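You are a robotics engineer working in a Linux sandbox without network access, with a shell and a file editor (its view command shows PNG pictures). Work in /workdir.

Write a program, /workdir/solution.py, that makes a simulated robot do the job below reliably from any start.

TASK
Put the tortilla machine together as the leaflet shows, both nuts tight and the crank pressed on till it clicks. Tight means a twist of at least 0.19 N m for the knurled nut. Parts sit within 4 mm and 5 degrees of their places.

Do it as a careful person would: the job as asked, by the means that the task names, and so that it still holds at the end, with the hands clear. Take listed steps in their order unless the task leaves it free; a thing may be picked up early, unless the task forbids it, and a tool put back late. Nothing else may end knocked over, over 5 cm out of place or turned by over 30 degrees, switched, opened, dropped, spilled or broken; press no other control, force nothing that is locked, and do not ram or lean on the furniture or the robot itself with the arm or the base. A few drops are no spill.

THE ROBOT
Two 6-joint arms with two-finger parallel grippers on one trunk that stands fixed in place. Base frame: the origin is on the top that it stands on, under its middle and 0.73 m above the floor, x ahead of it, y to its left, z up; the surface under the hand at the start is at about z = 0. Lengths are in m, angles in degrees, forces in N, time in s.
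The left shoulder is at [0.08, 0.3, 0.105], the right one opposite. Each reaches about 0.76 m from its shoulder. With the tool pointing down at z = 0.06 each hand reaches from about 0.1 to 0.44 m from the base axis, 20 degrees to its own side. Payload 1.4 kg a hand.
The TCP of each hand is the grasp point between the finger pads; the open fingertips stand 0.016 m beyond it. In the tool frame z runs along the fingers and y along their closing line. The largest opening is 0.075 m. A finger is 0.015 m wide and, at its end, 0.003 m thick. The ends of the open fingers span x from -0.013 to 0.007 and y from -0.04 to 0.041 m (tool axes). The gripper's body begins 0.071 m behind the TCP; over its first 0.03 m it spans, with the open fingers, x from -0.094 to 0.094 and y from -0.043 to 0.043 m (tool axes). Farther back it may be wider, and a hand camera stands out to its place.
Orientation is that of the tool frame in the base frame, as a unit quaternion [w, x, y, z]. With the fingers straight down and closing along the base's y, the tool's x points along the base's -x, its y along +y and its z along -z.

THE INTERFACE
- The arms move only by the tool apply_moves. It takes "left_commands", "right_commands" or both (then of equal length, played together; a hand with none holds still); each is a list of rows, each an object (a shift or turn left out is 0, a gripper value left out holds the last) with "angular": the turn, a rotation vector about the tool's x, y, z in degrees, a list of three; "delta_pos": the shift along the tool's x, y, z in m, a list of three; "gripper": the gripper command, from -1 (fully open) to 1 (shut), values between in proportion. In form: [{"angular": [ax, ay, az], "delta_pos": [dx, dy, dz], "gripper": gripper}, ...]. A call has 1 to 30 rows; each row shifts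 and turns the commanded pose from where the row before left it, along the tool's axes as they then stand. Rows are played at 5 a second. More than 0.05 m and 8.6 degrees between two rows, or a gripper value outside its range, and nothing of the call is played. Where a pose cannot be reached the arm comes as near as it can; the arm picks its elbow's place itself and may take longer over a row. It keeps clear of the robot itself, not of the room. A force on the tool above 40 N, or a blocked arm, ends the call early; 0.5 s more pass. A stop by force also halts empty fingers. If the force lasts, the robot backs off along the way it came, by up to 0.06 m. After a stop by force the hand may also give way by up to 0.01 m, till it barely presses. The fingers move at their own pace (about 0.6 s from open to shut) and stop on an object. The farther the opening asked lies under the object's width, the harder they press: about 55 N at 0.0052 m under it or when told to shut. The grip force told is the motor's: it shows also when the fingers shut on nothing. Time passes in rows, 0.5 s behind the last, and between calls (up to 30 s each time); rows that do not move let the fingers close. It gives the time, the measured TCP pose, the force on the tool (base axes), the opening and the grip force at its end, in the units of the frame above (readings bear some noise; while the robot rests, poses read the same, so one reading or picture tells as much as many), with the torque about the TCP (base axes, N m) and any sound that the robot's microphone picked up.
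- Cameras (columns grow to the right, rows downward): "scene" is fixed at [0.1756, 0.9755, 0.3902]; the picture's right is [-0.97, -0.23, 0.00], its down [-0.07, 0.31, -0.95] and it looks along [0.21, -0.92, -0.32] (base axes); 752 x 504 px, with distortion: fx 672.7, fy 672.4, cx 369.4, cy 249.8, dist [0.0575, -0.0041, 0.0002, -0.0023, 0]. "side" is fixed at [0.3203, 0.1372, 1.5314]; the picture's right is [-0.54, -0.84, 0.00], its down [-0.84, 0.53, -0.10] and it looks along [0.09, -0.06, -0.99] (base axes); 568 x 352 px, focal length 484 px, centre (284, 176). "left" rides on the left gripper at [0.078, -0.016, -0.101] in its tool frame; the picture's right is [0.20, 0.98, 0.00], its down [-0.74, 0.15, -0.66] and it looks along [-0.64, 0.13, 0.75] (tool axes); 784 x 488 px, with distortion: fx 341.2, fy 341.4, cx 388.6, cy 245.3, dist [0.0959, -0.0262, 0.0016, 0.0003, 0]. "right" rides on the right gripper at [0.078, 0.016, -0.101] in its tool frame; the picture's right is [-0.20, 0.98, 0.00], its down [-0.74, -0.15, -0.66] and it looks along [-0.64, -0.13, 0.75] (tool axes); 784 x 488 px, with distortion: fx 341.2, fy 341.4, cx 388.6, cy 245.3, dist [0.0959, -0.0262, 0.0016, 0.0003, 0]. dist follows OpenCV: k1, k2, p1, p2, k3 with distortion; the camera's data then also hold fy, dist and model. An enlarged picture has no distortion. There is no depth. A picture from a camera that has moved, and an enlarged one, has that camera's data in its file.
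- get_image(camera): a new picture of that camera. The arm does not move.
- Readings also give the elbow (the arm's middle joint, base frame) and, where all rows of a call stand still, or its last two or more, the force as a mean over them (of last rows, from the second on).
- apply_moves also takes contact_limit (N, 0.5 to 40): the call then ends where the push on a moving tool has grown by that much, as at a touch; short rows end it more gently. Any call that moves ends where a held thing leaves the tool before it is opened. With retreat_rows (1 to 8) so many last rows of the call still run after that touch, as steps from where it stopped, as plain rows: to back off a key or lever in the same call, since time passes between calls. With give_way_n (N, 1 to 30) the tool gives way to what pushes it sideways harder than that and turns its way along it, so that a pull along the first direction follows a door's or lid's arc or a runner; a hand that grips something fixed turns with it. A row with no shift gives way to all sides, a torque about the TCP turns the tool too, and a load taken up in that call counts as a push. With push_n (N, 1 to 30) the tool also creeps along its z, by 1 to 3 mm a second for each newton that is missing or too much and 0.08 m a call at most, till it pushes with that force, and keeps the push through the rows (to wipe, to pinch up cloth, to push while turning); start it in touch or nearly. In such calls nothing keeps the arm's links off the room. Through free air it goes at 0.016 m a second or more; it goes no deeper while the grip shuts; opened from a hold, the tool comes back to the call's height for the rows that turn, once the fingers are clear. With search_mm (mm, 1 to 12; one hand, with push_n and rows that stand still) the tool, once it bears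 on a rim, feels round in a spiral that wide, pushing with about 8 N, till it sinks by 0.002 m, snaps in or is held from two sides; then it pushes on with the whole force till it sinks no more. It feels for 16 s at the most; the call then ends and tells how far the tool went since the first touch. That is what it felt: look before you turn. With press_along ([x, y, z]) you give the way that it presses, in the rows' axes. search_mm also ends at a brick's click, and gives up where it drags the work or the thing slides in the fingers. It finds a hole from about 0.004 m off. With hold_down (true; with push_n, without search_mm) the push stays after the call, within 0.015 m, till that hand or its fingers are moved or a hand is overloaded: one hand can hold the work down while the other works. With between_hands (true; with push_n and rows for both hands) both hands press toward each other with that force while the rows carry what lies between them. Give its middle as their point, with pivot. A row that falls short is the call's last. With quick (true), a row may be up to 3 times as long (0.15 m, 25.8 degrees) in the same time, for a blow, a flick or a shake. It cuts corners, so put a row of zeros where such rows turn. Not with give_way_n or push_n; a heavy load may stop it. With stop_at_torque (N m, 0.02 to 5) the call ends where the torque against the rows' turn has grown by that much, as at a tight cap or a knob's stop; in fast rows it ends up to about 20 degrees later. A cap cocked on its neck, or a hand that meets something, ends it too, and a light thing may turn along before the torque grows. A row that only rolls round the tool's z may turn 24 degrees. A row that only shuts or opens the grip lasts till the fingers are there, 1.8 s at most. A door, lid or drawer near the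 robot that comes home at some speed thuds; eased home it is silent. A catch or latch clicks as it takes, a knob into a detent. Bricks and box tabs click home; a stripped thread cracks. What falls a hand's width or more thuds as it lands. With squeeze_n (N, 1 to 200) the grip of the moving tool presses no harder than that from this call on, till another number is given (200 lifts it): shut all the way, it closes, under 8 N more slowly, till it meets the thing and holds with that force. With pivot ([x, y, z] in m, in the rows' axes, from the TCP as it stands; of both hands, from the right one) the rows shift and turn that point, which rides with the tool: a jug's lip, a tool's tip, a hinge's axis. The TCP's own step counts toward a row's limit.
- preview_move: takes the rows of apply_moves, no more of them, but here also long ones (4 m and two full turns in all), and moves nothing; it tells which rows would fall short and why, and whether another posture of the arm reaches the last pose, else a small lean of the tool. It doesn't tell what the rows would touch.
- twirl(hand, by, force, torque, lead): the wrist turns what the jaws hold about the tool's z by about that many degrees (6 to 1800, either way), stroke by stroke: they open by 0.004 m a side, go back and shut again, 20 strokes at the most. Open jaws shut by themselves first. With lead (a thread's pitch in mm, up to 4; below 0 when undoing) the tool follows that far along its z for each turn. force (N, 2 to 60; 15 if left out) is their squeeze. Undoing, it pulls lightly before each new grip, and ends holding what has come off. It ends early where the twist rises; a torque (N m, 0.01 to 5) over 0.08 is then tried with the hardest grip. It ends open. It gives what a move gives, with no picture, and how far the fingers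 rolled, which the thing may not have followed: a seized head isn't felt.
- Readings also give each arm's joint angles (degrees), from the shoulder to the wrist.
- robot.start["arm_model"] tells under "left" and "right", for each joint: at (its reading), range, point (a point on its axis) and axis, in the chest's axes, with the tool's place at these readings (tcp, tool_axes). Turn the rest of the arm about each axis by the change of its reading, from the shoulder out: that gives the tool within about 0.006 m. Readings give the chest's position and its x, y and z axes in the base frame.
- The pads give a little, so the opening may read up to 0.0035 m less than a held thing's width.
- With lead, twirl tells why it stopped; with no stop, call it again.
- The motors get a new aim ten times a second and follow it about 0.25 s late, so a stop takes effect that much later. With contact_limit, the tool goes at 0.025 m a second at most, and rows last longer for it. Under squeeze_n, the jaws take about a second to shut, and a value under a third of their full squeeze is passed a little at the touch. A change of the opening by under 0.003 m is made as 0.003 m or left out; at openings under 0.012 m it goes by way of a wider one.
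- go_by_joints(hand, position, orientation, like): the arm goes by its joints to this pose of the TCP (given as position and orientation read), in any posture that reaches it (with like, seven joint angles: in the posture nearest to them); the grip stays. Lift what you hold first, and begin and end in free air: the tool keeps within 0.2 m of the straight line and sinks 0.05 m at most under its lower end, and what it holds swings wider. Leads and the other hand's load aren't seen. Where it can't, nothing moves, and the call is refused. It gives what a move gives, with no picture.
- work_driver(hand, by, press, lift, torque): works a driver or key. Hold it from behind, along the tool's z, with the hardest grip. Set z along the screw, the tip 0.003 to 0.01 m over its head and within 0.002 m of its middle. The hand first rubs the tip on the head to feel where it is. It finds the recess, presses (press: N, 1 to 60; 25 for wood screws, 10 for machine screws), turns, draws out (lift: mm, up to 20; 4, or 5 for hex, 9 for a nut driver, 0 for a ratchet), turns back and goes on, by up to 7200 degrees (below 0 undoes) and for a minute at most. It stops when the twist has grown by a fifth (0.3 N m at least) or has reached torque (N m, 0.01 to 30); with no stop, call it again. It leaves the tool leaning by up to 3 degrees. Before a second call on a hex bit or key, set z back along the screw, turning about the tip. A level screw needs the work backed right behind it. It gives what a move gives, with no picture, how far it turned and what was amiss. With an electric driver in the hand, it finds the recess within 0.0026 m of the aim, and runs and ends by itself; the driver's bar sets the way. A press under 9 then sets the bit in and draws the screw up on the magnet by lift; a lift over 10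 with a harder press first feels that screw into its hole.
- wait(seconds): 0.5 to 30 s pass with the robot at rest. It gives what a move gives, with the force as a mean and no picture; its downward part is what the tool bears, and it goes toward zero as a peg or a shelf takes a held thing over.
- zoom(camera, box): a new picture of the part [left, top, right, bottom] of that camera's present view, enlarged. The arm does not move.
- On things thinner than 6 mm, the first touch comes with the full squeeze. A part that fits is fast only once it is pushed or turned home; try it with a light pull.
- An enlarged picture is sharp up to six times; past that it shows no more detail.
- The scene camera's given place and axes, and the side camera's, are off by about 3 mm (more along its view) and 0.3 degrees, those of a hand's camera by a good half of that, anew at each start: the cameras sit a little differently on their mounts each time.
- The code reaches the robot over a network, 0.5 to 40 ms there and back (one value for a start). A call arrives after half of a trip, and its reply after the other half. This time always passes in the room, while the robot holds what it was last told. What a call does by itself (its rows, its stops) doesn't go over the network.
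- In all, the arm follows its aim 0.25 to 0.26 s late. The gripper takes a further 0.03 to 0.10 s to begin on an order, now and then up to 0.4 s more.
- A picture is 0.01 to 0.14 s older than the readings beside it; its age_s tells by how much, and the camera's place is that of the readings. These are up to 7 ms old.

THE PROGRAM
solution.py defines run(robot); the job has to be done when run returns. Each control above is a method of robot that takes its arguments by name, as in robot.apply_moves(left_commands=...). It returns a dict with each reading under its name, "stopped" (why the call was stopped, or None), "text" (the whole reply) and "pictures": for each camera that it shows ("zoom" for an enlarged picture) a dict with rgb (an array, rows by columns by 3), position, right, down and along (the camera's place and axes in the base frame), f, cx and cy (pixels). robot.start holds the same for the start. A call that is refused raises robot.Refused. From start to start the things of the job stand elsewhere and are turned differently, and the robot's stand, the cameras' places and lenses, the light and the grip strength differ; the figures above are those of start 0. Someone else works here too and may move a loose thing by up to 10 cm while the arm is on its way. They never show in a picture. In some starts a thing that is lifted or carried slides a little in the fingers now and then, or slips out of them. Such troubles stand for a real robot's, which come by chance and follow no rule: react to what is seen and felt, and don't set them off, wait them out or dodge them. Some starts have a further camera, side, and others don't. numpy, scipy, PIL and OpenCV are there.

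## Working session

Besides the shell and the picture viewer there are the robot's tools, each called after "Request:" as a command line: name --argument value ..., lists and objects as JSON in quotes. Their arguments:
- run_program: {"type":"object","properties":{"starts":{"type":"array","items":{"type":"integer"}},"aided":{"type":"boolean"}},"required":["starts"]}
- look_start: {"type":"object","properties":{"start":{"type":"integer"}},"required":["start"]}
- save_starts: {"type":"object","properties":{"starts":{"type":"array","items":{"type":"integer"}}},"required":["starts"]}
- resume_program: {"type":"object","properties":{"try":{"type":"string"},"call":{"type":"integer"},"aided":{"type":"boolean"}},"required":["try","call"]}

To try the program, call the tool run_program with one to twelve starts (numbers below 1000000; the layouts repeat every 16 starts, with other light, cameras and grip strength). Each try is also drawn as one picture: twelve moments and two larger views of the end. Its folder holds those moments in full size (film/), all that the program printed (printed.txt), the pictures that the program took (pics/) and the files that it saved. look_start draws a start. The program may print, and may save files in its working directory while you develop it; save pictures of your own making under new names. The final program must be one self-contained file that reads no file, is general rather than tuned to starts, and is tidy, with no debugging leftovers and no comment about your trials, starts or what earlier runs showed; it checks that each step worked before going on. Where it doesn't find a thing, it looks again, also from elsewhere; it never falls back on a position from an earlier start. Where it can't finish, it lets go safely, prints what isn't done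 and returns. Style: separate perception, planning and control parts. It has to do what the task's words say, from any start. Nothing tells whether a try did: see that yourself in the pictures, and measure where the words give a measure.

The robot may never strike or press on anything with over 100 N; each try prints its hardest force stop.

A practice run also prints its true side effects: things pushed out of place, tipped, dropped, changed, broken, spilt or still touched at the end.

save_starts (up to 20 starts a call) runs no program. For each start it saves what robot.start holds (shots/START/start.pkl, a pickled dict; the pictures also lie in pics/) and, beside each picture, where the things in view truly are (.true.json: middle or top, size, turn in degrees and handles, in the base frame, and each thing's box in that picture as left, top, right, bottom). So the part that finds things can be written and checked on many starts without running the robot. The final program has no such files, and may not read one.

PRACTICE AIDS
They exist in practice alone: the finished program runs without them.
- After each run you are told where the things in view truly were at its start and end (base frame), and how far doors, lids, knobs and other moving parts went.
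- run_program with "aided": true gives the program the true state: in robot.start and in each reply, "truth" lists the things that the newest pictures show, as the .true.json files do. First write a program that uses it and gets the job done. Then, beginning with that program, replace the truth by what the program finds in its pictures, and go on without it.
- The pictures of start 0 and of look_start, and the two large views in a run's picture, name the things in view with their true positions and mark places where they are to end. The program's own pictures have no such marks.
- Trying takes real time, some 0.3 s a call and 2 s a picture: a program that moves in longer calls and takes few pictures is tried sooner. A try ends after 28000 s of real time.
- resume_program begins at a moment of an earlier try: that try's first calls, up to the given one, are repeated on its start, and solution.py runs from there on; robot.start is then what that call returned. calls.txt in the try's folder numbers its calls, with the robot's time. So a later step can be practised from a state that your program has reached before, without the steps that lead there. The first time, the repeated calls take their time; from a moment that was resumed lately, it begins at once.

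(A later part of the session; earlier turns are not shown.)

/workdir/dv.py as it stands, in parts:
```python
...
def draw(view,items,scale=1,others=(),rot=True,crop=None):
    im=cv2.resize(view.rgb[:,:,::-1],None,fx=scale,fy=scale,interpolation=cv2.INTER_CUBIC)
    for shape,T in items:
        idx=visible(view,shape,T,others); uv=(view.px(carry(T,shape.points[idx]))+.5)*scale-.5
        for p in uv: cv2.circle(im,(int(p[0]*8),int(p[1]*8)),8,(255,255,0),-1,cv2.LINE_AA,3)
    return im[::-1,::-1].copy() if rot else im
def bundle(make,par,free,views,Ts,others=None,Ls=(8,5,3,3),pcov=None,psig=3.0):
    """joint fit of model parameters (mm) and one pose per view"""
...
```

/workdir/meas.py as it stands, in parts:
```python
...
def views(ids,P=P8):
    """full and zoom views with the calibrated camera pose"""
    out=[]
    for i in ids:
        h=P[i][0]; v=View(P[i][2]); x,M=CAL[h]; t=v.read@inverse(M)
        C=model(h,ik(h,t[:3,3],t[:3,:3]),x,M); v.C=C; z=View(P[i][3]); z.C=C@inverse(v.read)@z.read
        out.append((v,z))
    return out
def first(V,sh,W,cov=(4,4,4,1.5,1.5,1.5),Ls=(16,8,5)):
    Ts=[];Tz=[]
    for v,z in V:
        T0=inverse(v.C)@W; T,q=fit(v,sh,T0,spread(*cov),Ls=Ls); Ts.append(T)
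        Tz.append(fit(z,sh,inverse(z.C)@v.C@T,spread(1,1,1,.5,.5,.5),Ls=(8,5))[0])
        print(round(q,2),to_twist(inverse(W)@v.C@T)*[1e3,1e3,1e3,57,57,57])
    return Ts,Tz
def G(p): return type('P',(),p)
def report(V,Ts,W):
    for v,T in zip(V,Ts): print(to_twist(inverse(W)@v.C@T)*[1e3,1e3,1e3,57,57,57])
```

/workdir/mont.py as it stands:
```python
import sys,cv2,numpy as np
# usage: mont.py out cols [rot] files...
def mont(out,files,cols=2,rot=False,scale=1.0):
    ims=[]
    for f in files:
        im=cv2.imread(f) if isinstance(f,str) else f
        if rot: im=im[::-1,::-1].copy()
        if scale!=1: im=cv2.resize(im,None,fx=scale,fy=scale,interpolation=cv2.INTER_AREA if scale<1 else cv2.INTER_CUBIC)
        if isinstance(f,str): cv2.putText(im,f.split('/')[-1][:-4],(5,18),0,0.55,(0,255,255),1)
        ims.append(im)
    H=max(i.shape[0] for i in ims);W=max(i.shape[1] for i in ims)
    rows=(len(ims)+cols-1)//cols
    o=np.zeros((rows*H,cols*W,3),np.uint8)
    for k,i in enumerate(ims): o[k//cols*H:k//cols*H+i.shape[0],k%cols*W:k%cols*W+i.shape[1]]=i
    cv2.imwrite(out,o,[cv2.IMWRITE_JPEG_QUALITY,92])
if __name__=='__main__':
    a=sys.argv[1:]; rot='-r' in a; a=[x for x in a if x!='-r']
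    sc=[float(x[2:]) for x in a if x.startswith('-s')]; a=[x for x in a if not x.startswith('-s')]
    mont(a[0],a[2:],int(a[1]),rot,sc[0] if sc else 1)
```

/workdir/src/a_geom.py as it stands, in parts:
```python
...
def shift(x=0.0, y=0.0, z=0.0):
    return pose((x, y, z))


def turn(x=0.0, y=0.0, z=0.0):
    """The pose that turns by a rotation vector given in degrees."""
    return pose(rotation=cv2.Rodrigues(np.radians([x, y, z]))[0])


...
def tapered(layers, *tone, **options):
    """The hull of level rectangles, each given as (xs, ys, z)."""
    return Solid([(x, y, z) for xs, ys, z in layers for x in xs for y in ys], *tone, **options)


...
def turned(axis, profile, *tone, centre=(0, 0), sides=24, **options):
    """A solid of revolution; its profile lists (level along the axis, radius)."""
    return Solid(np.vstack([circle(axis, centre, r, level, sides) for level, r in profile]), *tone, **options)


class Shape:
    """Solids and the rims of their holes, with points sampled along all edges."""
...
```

View /workdir/v/a.jpg

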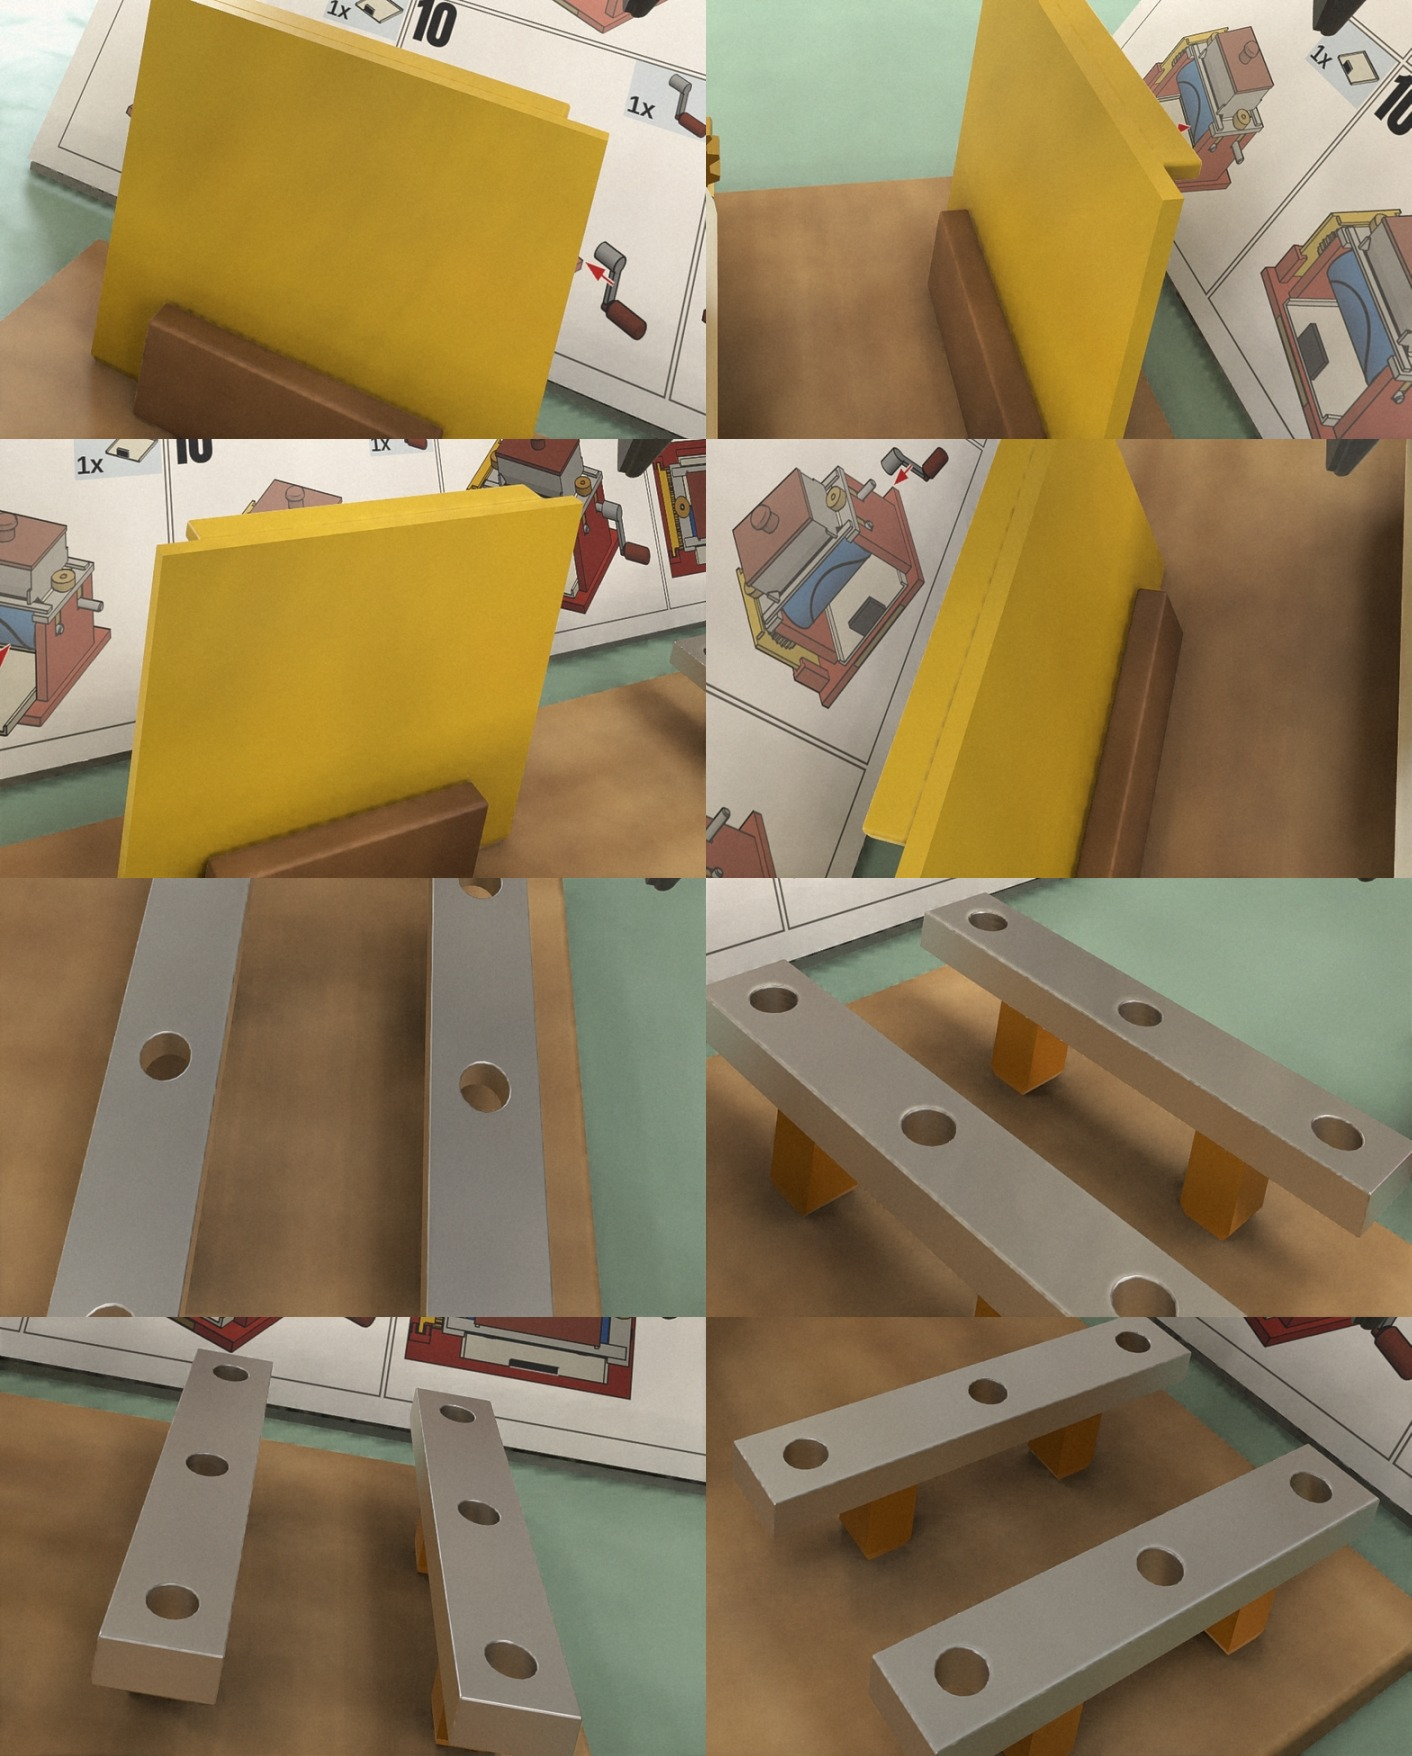

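View /workdir/v/b.jpg

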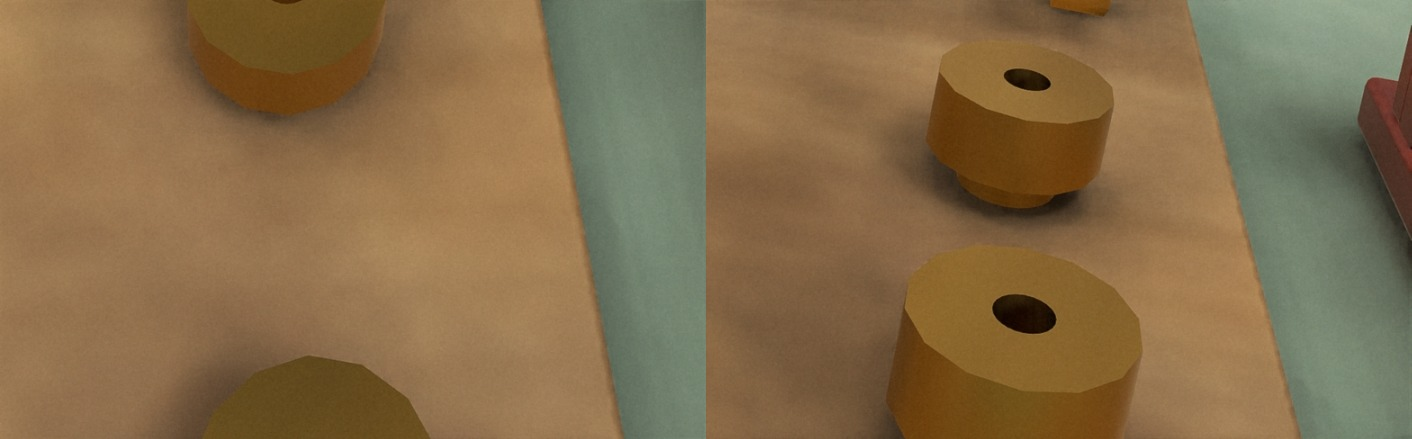

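```bash
cd /workdir && cat > m_p1.py <<'E'
from meas import *
def guard(p):
    g=G(p)
    return Shape([box((0,g.t),(-53,53),(8,g.z1)),box((g.t,g.lx),(-g.ly,g.ly),(g.lz,g.z1)),box((-g.h1,-g.h0),(-g.hy,g.hy),(8,g.hz)),box((g.t+g.h0,g.t+g.h1),(-g.hy,g.hy),(8,g.hz))],spacing=0.002)
par=dict(t=4,z1=107,lx=12,ly=45,lz=103,h0=0.7,h1=6.7,hy=35,hz=30)
V=views(range(5,9)); W=shift(0.463-.003,0.385-.003,-.003)
Ts,Tz=first(V,guard(par),W)
A=[v for v,z in V]+[z for v,z in V]; T=Ts+Tz
for r in range(3):
    par,T=bundle(guard,par,['t','z1','lx','ly','lz','h0','h1','hy','hz'],A,T,Ls=(14,10,6,4) if r==0 else (5,3))
report(A,T,W)
ims=[draw(A[i],[(guard(par),T[i])]) for i in (4,5,6,7)]
def bar(p):
    g=G(p); S=[];H=[]
    for y in (0,g.dy):
        S.append(box((-50,50),(y-g.w,y+g.w),(g.z0,g.z1)))
        for s in (-1,1):
            x=s*g.fx
            S.append(tapered([((x-g.a,x+g.a),(y-g.b,y+g.b),g.z0),((x-g.a,x+g.a),(y-g.b,y+g.b),8+g.cz),((x-g.a+g.c,x+g.a-g.c),(y-g.b+g.c,y+g.b-g.c),8)]))
            H.append((2,(s*g.hx,y),g.hr,g.z1,1))
        H.append((2,(0,y),g.mr,g.z1,1))
    return Shape(S,H,spacing=0.0015)
par=dict(w=9,z0=27,z1=35,fx=23.6,a=5,b=5,cz=2.5,c=1,hx=41,hr=3.7,mr=3.8,dy=-52)
V=views(range(9,13)); W=shift(0.44-.002,0.24-.002,-.002)
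Ts,Tz=first(V,bar(par),W)
A=[v for v,z in V]+[z for v,z in V]; T=Ts+Tz
for r in range(3):
    par,T=bundle(bar,par,['w','z0','z1','fx','a','b','cz','c','hx','hr','mr','dy'],A,T,Ls=(14,10,6,4) if r==0 else (5,3))
report(A,T,W)
ims+=[draw(A[i],[(bar(par),T[i])]) for i in (5,7)]
def nut(p):
    g=G(p); S=[];H=[]
    for x in (0,-56):
        S.append(turned(2,[(g.z0,g.r),(23,g.r)],centre=(x,0),sides=g.n));S.append(turned(2,[(8,g.rb),(g.z0,g.rb)],centre=(x,0)))
        H.append((2,(x,0),g.hr,23,1))
    return Shape(S,H,spacing=0.001)
par=dict(r=12.4,z0=12.5,rb=7,hr=3.1,n=24)
V=views(range(13,15)); W=shift(0.345-.002,0.2-.002,-.002)
Ts,Tz=first(V,nut(par),W)
A=[v for v,z in V]+[z for v,z in V]; T=Ts+Tz
for r in range(3):
    par,T=bundle(nut,par,['r','z0','rb','hr'],A,T,Ls=(14,10,6,4) if r==0 else (5,3))
report(A,T,W)
ims+=[draw(A[i],[(nut(par),T[i])]) for i in (2,3)]
mont('v/a.jpg',ims,2,scale=0.9)
E
python3 m_p1.py
```

```text
0.79 [ 1.9934 -0.8076  4.1224  0.9113 -0.5288  1.0144]
0.76 [ 2.1789  1.0857  2.9951  1.447  -0.1254  0.7949]
0.78 [ 1.0916 -3.8447 -0.496  -0.1073  0.159  -1.7314]
0.76 [ 2.081  -2.1479  3.6829  0.845  -0.3497 -0.4683]
t=4.02(0.03) z1=106.38(0.12) lx=12.09(0.03) ly=44.19(0.04) lz=103.00(0.16) h0=0.49(0.04) h1=8.63(0.04) hy=34.76(0.04) hz=31.91(0.07)
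q [0.86 0.81 0.84 0.82 0.89 0.85 0.89 0.87]
t=4.02(0.03) z1=106.41(0.12) lx=12.09(0.03) ly=44.19(0.04) lz=103.03(0.16) h0=0.49(0.04) h1=8.64(0.04) hy=34.77(0.04) hz=31.93(0.07)
q [0.86 0.81 0.84 0.82 0.89 0.85 0.89 0.87]
t=4.02(0.03) z1=106.41(0.12) lx=12.09(0.03) ly=44.18(0.04) lz=103.01(0.16) h0=0.49(0.04) h1=8.64(0.04) hy=34.77(0.04) hz=31.93(0.07)
q [0.86 0.81 0.84 0.82 0.89 0.85 0.89 0.87]
[ 0.2702 -1.3256  4.9658  0.6321  0.0996  0.1468]
[-0.0206 -3.0546  5.2802  0.8459  0.2776  0.1907]
[-0.9385 -2.1049  0.9904  0.5318  0.4774 -0.7262]
[ 0.8029 -0.9074  5.213   1.1479  0.0734 -0.2438]
[ 0.2524 -1.3247  4.8574  0.6518  0.1632  0.1773]
[ 0.517  -2.777   4.9569  0.9028  0.2229  0.1235]
[-0.9712 -2.5229  0.5325  0.8105  0.8219 -0.2648]
[ 0.742  -1.2742  5.1589  1.1796 -0.042  -0.2461]
0.89 [-0.3149 -0.7746  3.7267  0.4694  1.3664 -0.1755]
0.86 [-2.4505 -0.2146  0.6773  0.3513  0.3252 -0.319 ]
0.89 [-1.6186 -1.7969  3.3143  0.3947  0.0797  0.155 ]
0.88 [-1.3066 -2.5029  3.1394  0.7983  0.273   0.1007]
w=8.97(0.01) z0=26.86(0.07) z1=34.54(0.07) fx=23.49(0.01) a=4.93(0.02) b=5.64(0.02) cz=1.74(0.12) c=0.68(0.06) hx=39.99(0.02) hr=4.01(0.01) mr=4.03(0.01) dy=-52.12(0.03)
q [0.89 0.86 0.89 0.89 0.87 0.88 0.89 0.86]
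w=8.97(0.01) z0=26.85(0.07) z1=34.53(0.07) fx=23.49(0.01) a=4.93(0.02) b=5.64(0.02) cz=1.74(0.12) c=0.68(0.06) hx=39.99(0.02) hr=4.01(0.01) mr=4.03(0.01) dy=-52.12(0.03)
q [0.89 0.86 0.89 0.89 0.87 0.88 0.89 0.86]
w=8.97(0.01) z0=26.85(0.07) z1=34.53(0.07) fx=23.49(0.01) a=4.93(0.02) b=5.64(0.02) cz=1.74(0.12) c=0.68(0.06) hx=39.99(0.02) hr=4.01(0.01) mr=4.03(0.01) dy=-52.12(0.03)
q [0.89 0.86 0.89 0.89 0.88 0.88 0.89 0.86]
[ 0.08   -0.6315  4.297   0.6402  0.1646 -0.168 ]
[-2.6617  0.0094  1.2763  0.4457  0.0699 -0.0771]
[-1.4003 -1.8304  3.6441  0.2837 -0.3239  0.1832]
[-1.133  -2.2966  3.4959  0.85   -0.0287 -0.0473]
[ 0.2483 -0.9847  3.5401  0.3661  0.1767 -0.2237]
[-2.4711  0.3119  1.4323  0.5272  0.1768 -0.0509]
[-1.537  -1.9794  3.5559  0.2715 -0.2382  0.1404]
[-0.6329 -2.874   3.2443  0.5559 -0.1402 -0.1691]
0.9 [-1.6668  0.6367 -0.1553 -0.0229 -0.6237 -0.1217]
0.9 [ 2.6941 -0.8938  0.78   -0.0339 -0.6784  0.2948]
r=12.40(0.01) z0=12.91(0.03) rb=7.07(0.04) hr=3.32(0.02)
q [0.89 0.89 0.79 0.84]
r=12.40(0.01) z0=12.91(0.03) rb=7.06(0.04) hr=3.32(0.02)
q [0.89 0.89 0.78 0.85]
r=12.40(0.01) z0=12.91(0.03) rb=7.07(0.04) hr=3.32(0.02)
q [0.89 0.89 0.78 0.84]
[-1.7117  0.6483 -0.2403  0.0077 -0.5181 -0.1232]
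[ 1.7647 -0.8182  1.0945 -0.0611 -0.5265  0.2886]
[-2.415   0.7106  0.2426  0.325   0.2675 -0.2734]
[ 0.088  -0.8632  1.7764 -0.1751 -0.1674  0.2364]
```

View /workdir/v/a.jpg

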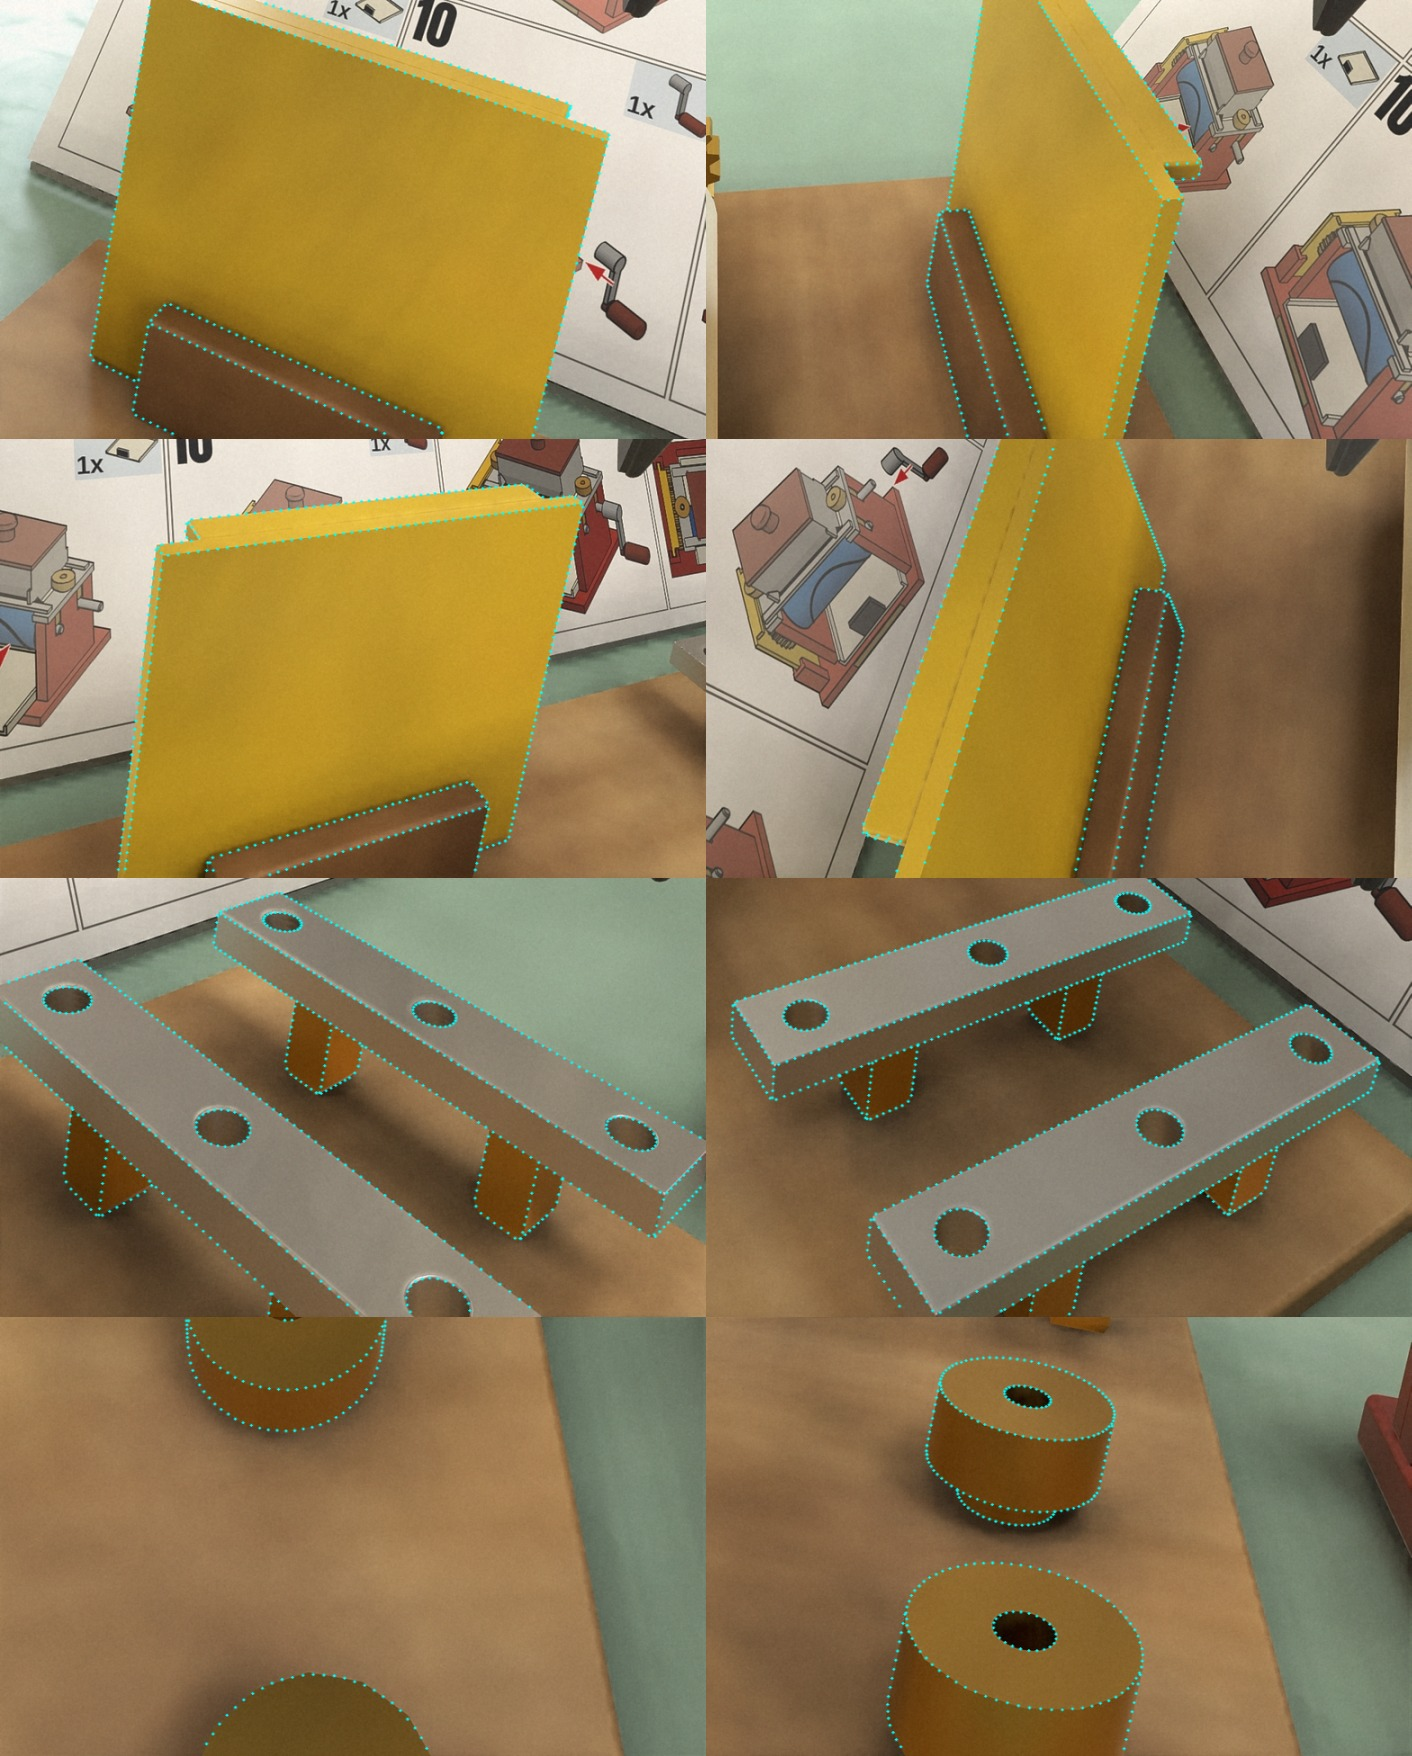

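```bash
cd /workdir
python3 - <<'E'
import pickle
from mont import mont
P=pickle.load(open('runs/008_start8/pics.pkl','rb'))
mont('v/a.jpg',[p[3]['rgb'][::-1,::-1,::-1].copy() for p in P[20:26]],2)
mont('v/b.jpg',[p[3]['rgb'][::-1,::-1,::-1].copy() for p in P[15:20]]+[P[32][3]['rgb'][::-1,::-1,::-1].copy()],2,scale=0.9)
E
```

```text
(no output)
```

View /workdir/v/a.jpg

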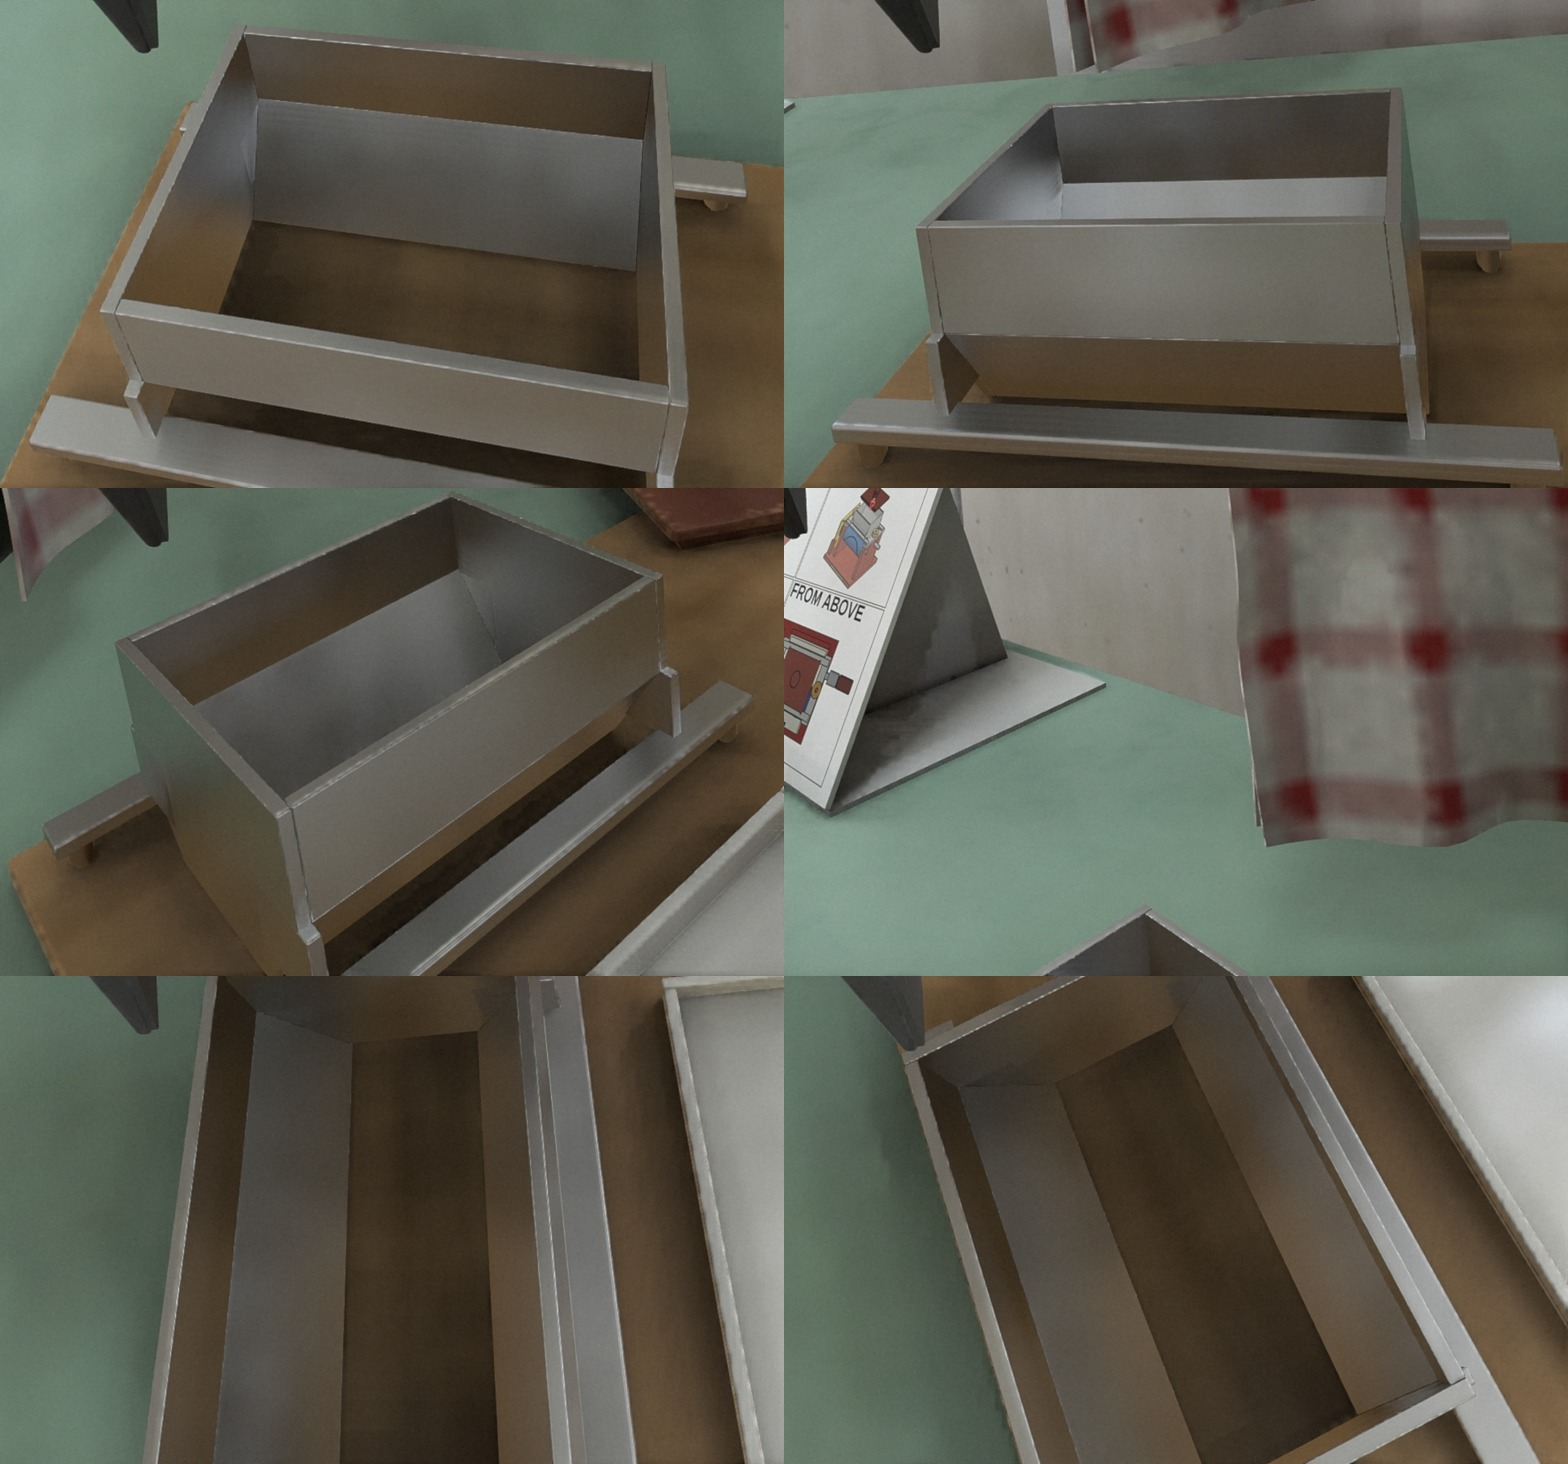

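View /workdir/v/b.jpg

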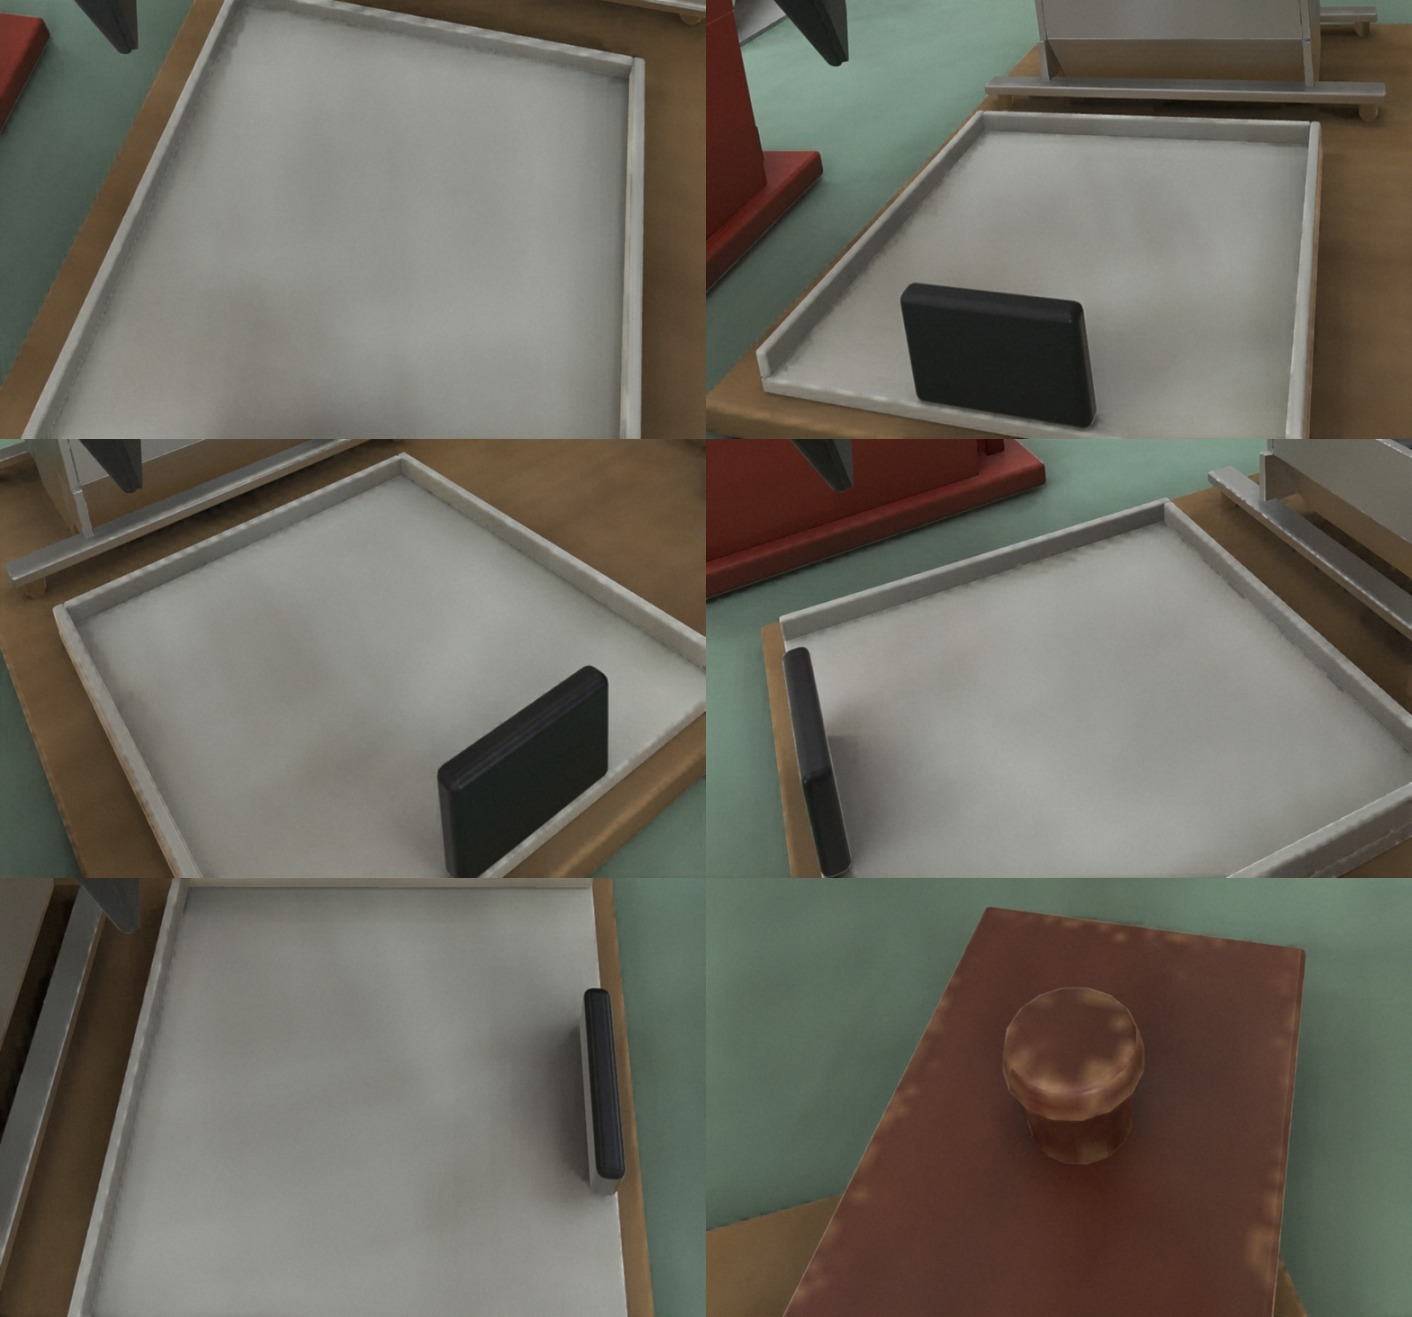

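```bash
cd /workdir && cat > m_p2.py <<'E'
from meas import *
def hop(p):
    g=G(p); S=[]
    for s in (-1,1):
        o=lambda a,b: sorted((s*a,s*b))
        S.append(box(o(g.ux-g.t,g.ux),(-g.uy+g.t,g.uy-g.t),(g.zf,g.z1)))
        S.append(box((-g.ux,g.ux),o(g.uy-g.t,g.uy),(g.zf,g.z1)))
        S.append(box((-g.ex,g.ex),o(g.uy-g.t,g.uy),(g.r1,g.zf)))
        S.append(tapered([(o(g.ux-g.t,g.ux),(-g.uy+g.t,g.uy-g.t),g.zf),(o(g.bx-g.t,g.bx),(-g.uy+g.t,g.uy-g.t),g.zb)]))
        S.append(box(o(g.rx0,g.rx1),(-74,74),(g.r0,g.r1)))
        for t in (-1,1): S.append(turned(2,[(0,g.pr-g.pc),(1.5,g.pr),(g.r0,g.pr)],centre=(s*40,t*g.py),sides=12))
    return Shape(S,spacing=0.002)
par=dict(ux=36,uy=50,t=2.5,zf=29,z1=52,ex=39,bx=20,zb=6,rx0=35,rx1=45,r0=7,r1=11,pr=3,pc=1,py=68.4)
V=views([20,21,22,24,25]); W=shift(0.475,-0.177,.008)@turn(z=-5)
Ts,Tz=first(V,hop(par),W,cov=(6,6,6,2,2,2),Ls=(24,12,6))
A=[v for v,z in V]+[z for v,z in V]; T=Ts+Tz
for r in range(4):
    par,T=bundle(hop,par,[k for k in par if k not in('z1',)],A,T,Ls=(20,14,10,6,4) if r<2 else (5,3))
report(A,T,W)
ims=[draw(A[i],[(hop(par),T[i])]) for i in (5,6,7,9)]
def sl(p):
    g=G(p); S=[box((-62,62),(-g.y,g.y),(0,g.z0)),box((62-g.t,62),(-g.y+g.t,g.y-g.t),(g.z0,g.z1))]
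    for s in (-1,1): S.append(box((-62,62),sorted((s*(g.y-g.t),s*g.y)),(g.z0,g.z1)))
    S.append(tapered([((g.tx0,g.tx1),(-g.ty,g.ty),g.z0),((g.tx0,g.tx1),(-g.ty,g.ty),g.tz-1),((g.tx0+1,g.tx1-1),(-g.ty+1,g.ty-1),g.tz)]))
    return Shape(S,spacing=0.002)
par=dict(y=60.5,z0=3,t=2.5,z1=10,tx0=-62,tx1=-57,ty=20,tz=30)
V=views(range(15,20)); W=shift(0.349,-0.159,.008)@turn(z=-5)
Ts,Tz=first(V,sl(par),W,cov=(6,6,6,2,2,2),Ls=(24,12,6))
A=[v for v,z in V]+[z for v,z in V]; T=Ts+Tz
for r in range(4):
    par,T=bundle(sl,par,list(par),A,T,Ls=(20,14,10,6,4) if r<2 else (5,3))
report(A,T,W)
ims+=[draw(A[i],[(sl(par),T[i])]) for i in (6,8)]
mont('v/a.jpg',ims,2)
E
python3 m_p2.py; python3 - <<'E'
import pickle
from mont import mont
P=pickle.load(open('runs/008_start8/pics.pkl','rb'))
mont('v/b.jpg',[p[3]['rgb'][::-1,::-1,::-1].copy() for p in P[26:32]+P[33:36]],3,scale=0.66)
E
```

```text
0.76 [-2.4089  2.2614 -1.2963 -0.2473 -0.4393  0.1213]
0.7 [ 0.1429  2.5466 -2.1428  0.1217 -0.1443  0.057 ]
0.72 [-3.1889  5.4708  1.4168 -0.4114 -0.5358  0.3933]
0.77 [-1.8174  4.6692 -3.784   3.0897 -0.1095  0.39  ]
0.79 [-1.7293  7.2103 -1.0031  1.9254 -0.5055  0.0866]
ux=36.83(0.02) uy=51.07(0.02) t=2.96(0.01) zf=27.94(0.02) ex=39.79(0.03) bx=20.04(0.02) zb=2.11(0.03) rx0=34.97(0.02) rx1=44.95(0.02) r0=8.01(0.03) r1=11.14(0.02) pr=3.02(0.03) pc=1.48(0.09) py=67.93(0.04)
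q [0.83 0.83 0.79 0.82 0.83 0.83 0.83 0.81 0.82 0.67]
ux=36.81(0.02) uy=51.07(0.02) t=2.96(0.01) zf=27.92(0.02) ex=39.80(0.03) bx=20.04(0.02) zb=2.11(0.03) rx0=34.96(0.02) rx1=44.95(0.02) r0=11.13(0.02) r1=11.04(0.03) pr=4.70(0.03) pc=1.86(0.14) py=69.73(0.03)
q [0.8  0.79 0.77 0.81 0.8  0.78 0.78 0.77 0.82 0.67]
ux=36.83(0.02) uy=51.06(0.02) t=2.97(0.01) zf=27.98(0.02) ex=39.80(0.03) bx=20.05(0.02) zb=2.16(0.03) rx0=34.96(0.02) rx1=44.94(0.02) r0=11.17(0.02) r1=11.08(0.03) pr=4.70(0.03) pc=2.23(0.24) py=69.72(0.04)
q [0.8  0.79 0.78 0.81 0.8  0.78 0.78 0.77 0.82 0.67]
ux=36.83(0.02) uy=51.05(0.02) t=2.97(0.01) zf=27.99(0.02) ex=39.80(0.03) bx=20.05(0.02) zb=2.16(0.03) rx0=34.96(0.02) rx1=44.94(0.02) r0=11.17(0.02) r1=11.09(0.03) pr=4.69(0.03) pc=2.22(0.25) py=69.73(0.04)
q [0.8  0.79 0.78 0.81 0.8  0.78 0.78 0.77 0.82 0.67]
[-0.8384  2.3182 -3.7256 -0.8067 -0.0543  0.1322]
[-1.1689  2.7282 -1.9018 -0.3797  0.4159 -0.413 ]
[ 0.5085  3.2831 -0.897  -0.6062 -0.6058  0.4232]
[-1.6356  3.3115 -4.6782 -0.7757  0.405   0.0345]
[-2.0911  6.5773 -3.3437  1.8624  0.3083  0.1475]
[-0.8839  2.1195 -3.6832 -0.9632 -0.0085  0.0339]
[-0.8306  2.8596 -1.8729 -0.2754  0.0464 -0.3721]
[ 0.4743  3.2269 -0.8366 -0.6275 -0.671   0.349 ]
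[-1.4142  2.9083 -5.1053 -1.0276  0.3193  0.0103]
[-1.944   6.8386 -3.0976  2.2402  0.299   0.1288]
0.76 [-2.5036  0.4512 -2.502  -2.9966  0.2427  0.8134]
0.85 [ 2.0963  0.8819 -1.1855  0.2636 -0.4766 -0.2083]
0.8 [ 2.2574  0.7034 -1.2303 -0.4033 -0.8007  0.4039]
0.81 [-6.5318 -4.2535  0.045  -2.3489  1.0847  0.9177]
0.75 [-6.071   2.9045  5.576   0.8451  3.7557  0.134 ]
y=60.20(0.04) z0=2.88(0.03) t=0.02(0.01) z1=9.22(0.04) tx0=-61.00(0.03) tx1=-57.33(0.03) ty=19.82(0.03) tz=30.35(0.06)
q [0.88 0.82 0.77 0.72 0.8  0.77 0.69 0.63 0.59 0.54]
y=60.41(0.04) z0=2.99(0.03) t=0.08(0.01) z1=9.20(0.03) tx0=-60.80(0.03) tx1=-57.24(0.03) ty=19.71(0.03) tz=31.00(0.05)
q [0.88 0.82 0.75 0.71 0.8  0.68 0.75 0.73 0.58 0.69]
y=60.42(0.04) z0=3.00(0.03) t=0.07(0.01) z1=9.23(0.03) tx0=-60.78(0.03) tx1=-57.16(0.03) ty=19.60(0.03) tz=31.02(0.05)
q [0.88 0.82 0.75 0.71 0.8  0.67 0.74 0.74 0.59 0.68]
y=60.44(0.04) z0=3.00(0.03) t=0.07(0.01) z1=9.23(0.03) tx0=-60.77(0.03) tx1=-57.13(0.03) ty=19.59(0.03) tz=31.02(0.05)
q [0.88 0.82 0.75 0.71 0.81 0.67 0.74 0.74 0.59 0.69]
[ 2.9918  2.6135 -7.5532 -1.3044 -0.475   0.5665]
[ 3.5668  0.865  -2.9449  0.0225 -0.123  -0.2544]
[ 1.196   1.2017 -0.7361 -2.3261 -0.523   0.193 ]
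[-5.36   -2.1843 -0.4509 -4.7311 -1.8003 -2.8119]
[-5.525   6.3957  6.293  -2.7714  1.9678 -0.4566]
[-0.6209  3.2079 -5.7262 -5.4164 -0.506   0.4436]
[ 2.9348  0.5067 -2.3766 -0.1484 -0.3682 -0.4161]
[ 2.7969  0.5872 -2.9935 -0.1861 -0.7197  0.642 ]
[-6.2805 -2.6011 -0.1152 -4.5005  0.0897 -0.3197]
[-5.0764  8.6942  5.1659 -2.5376  1.9125 -0.3669]
```

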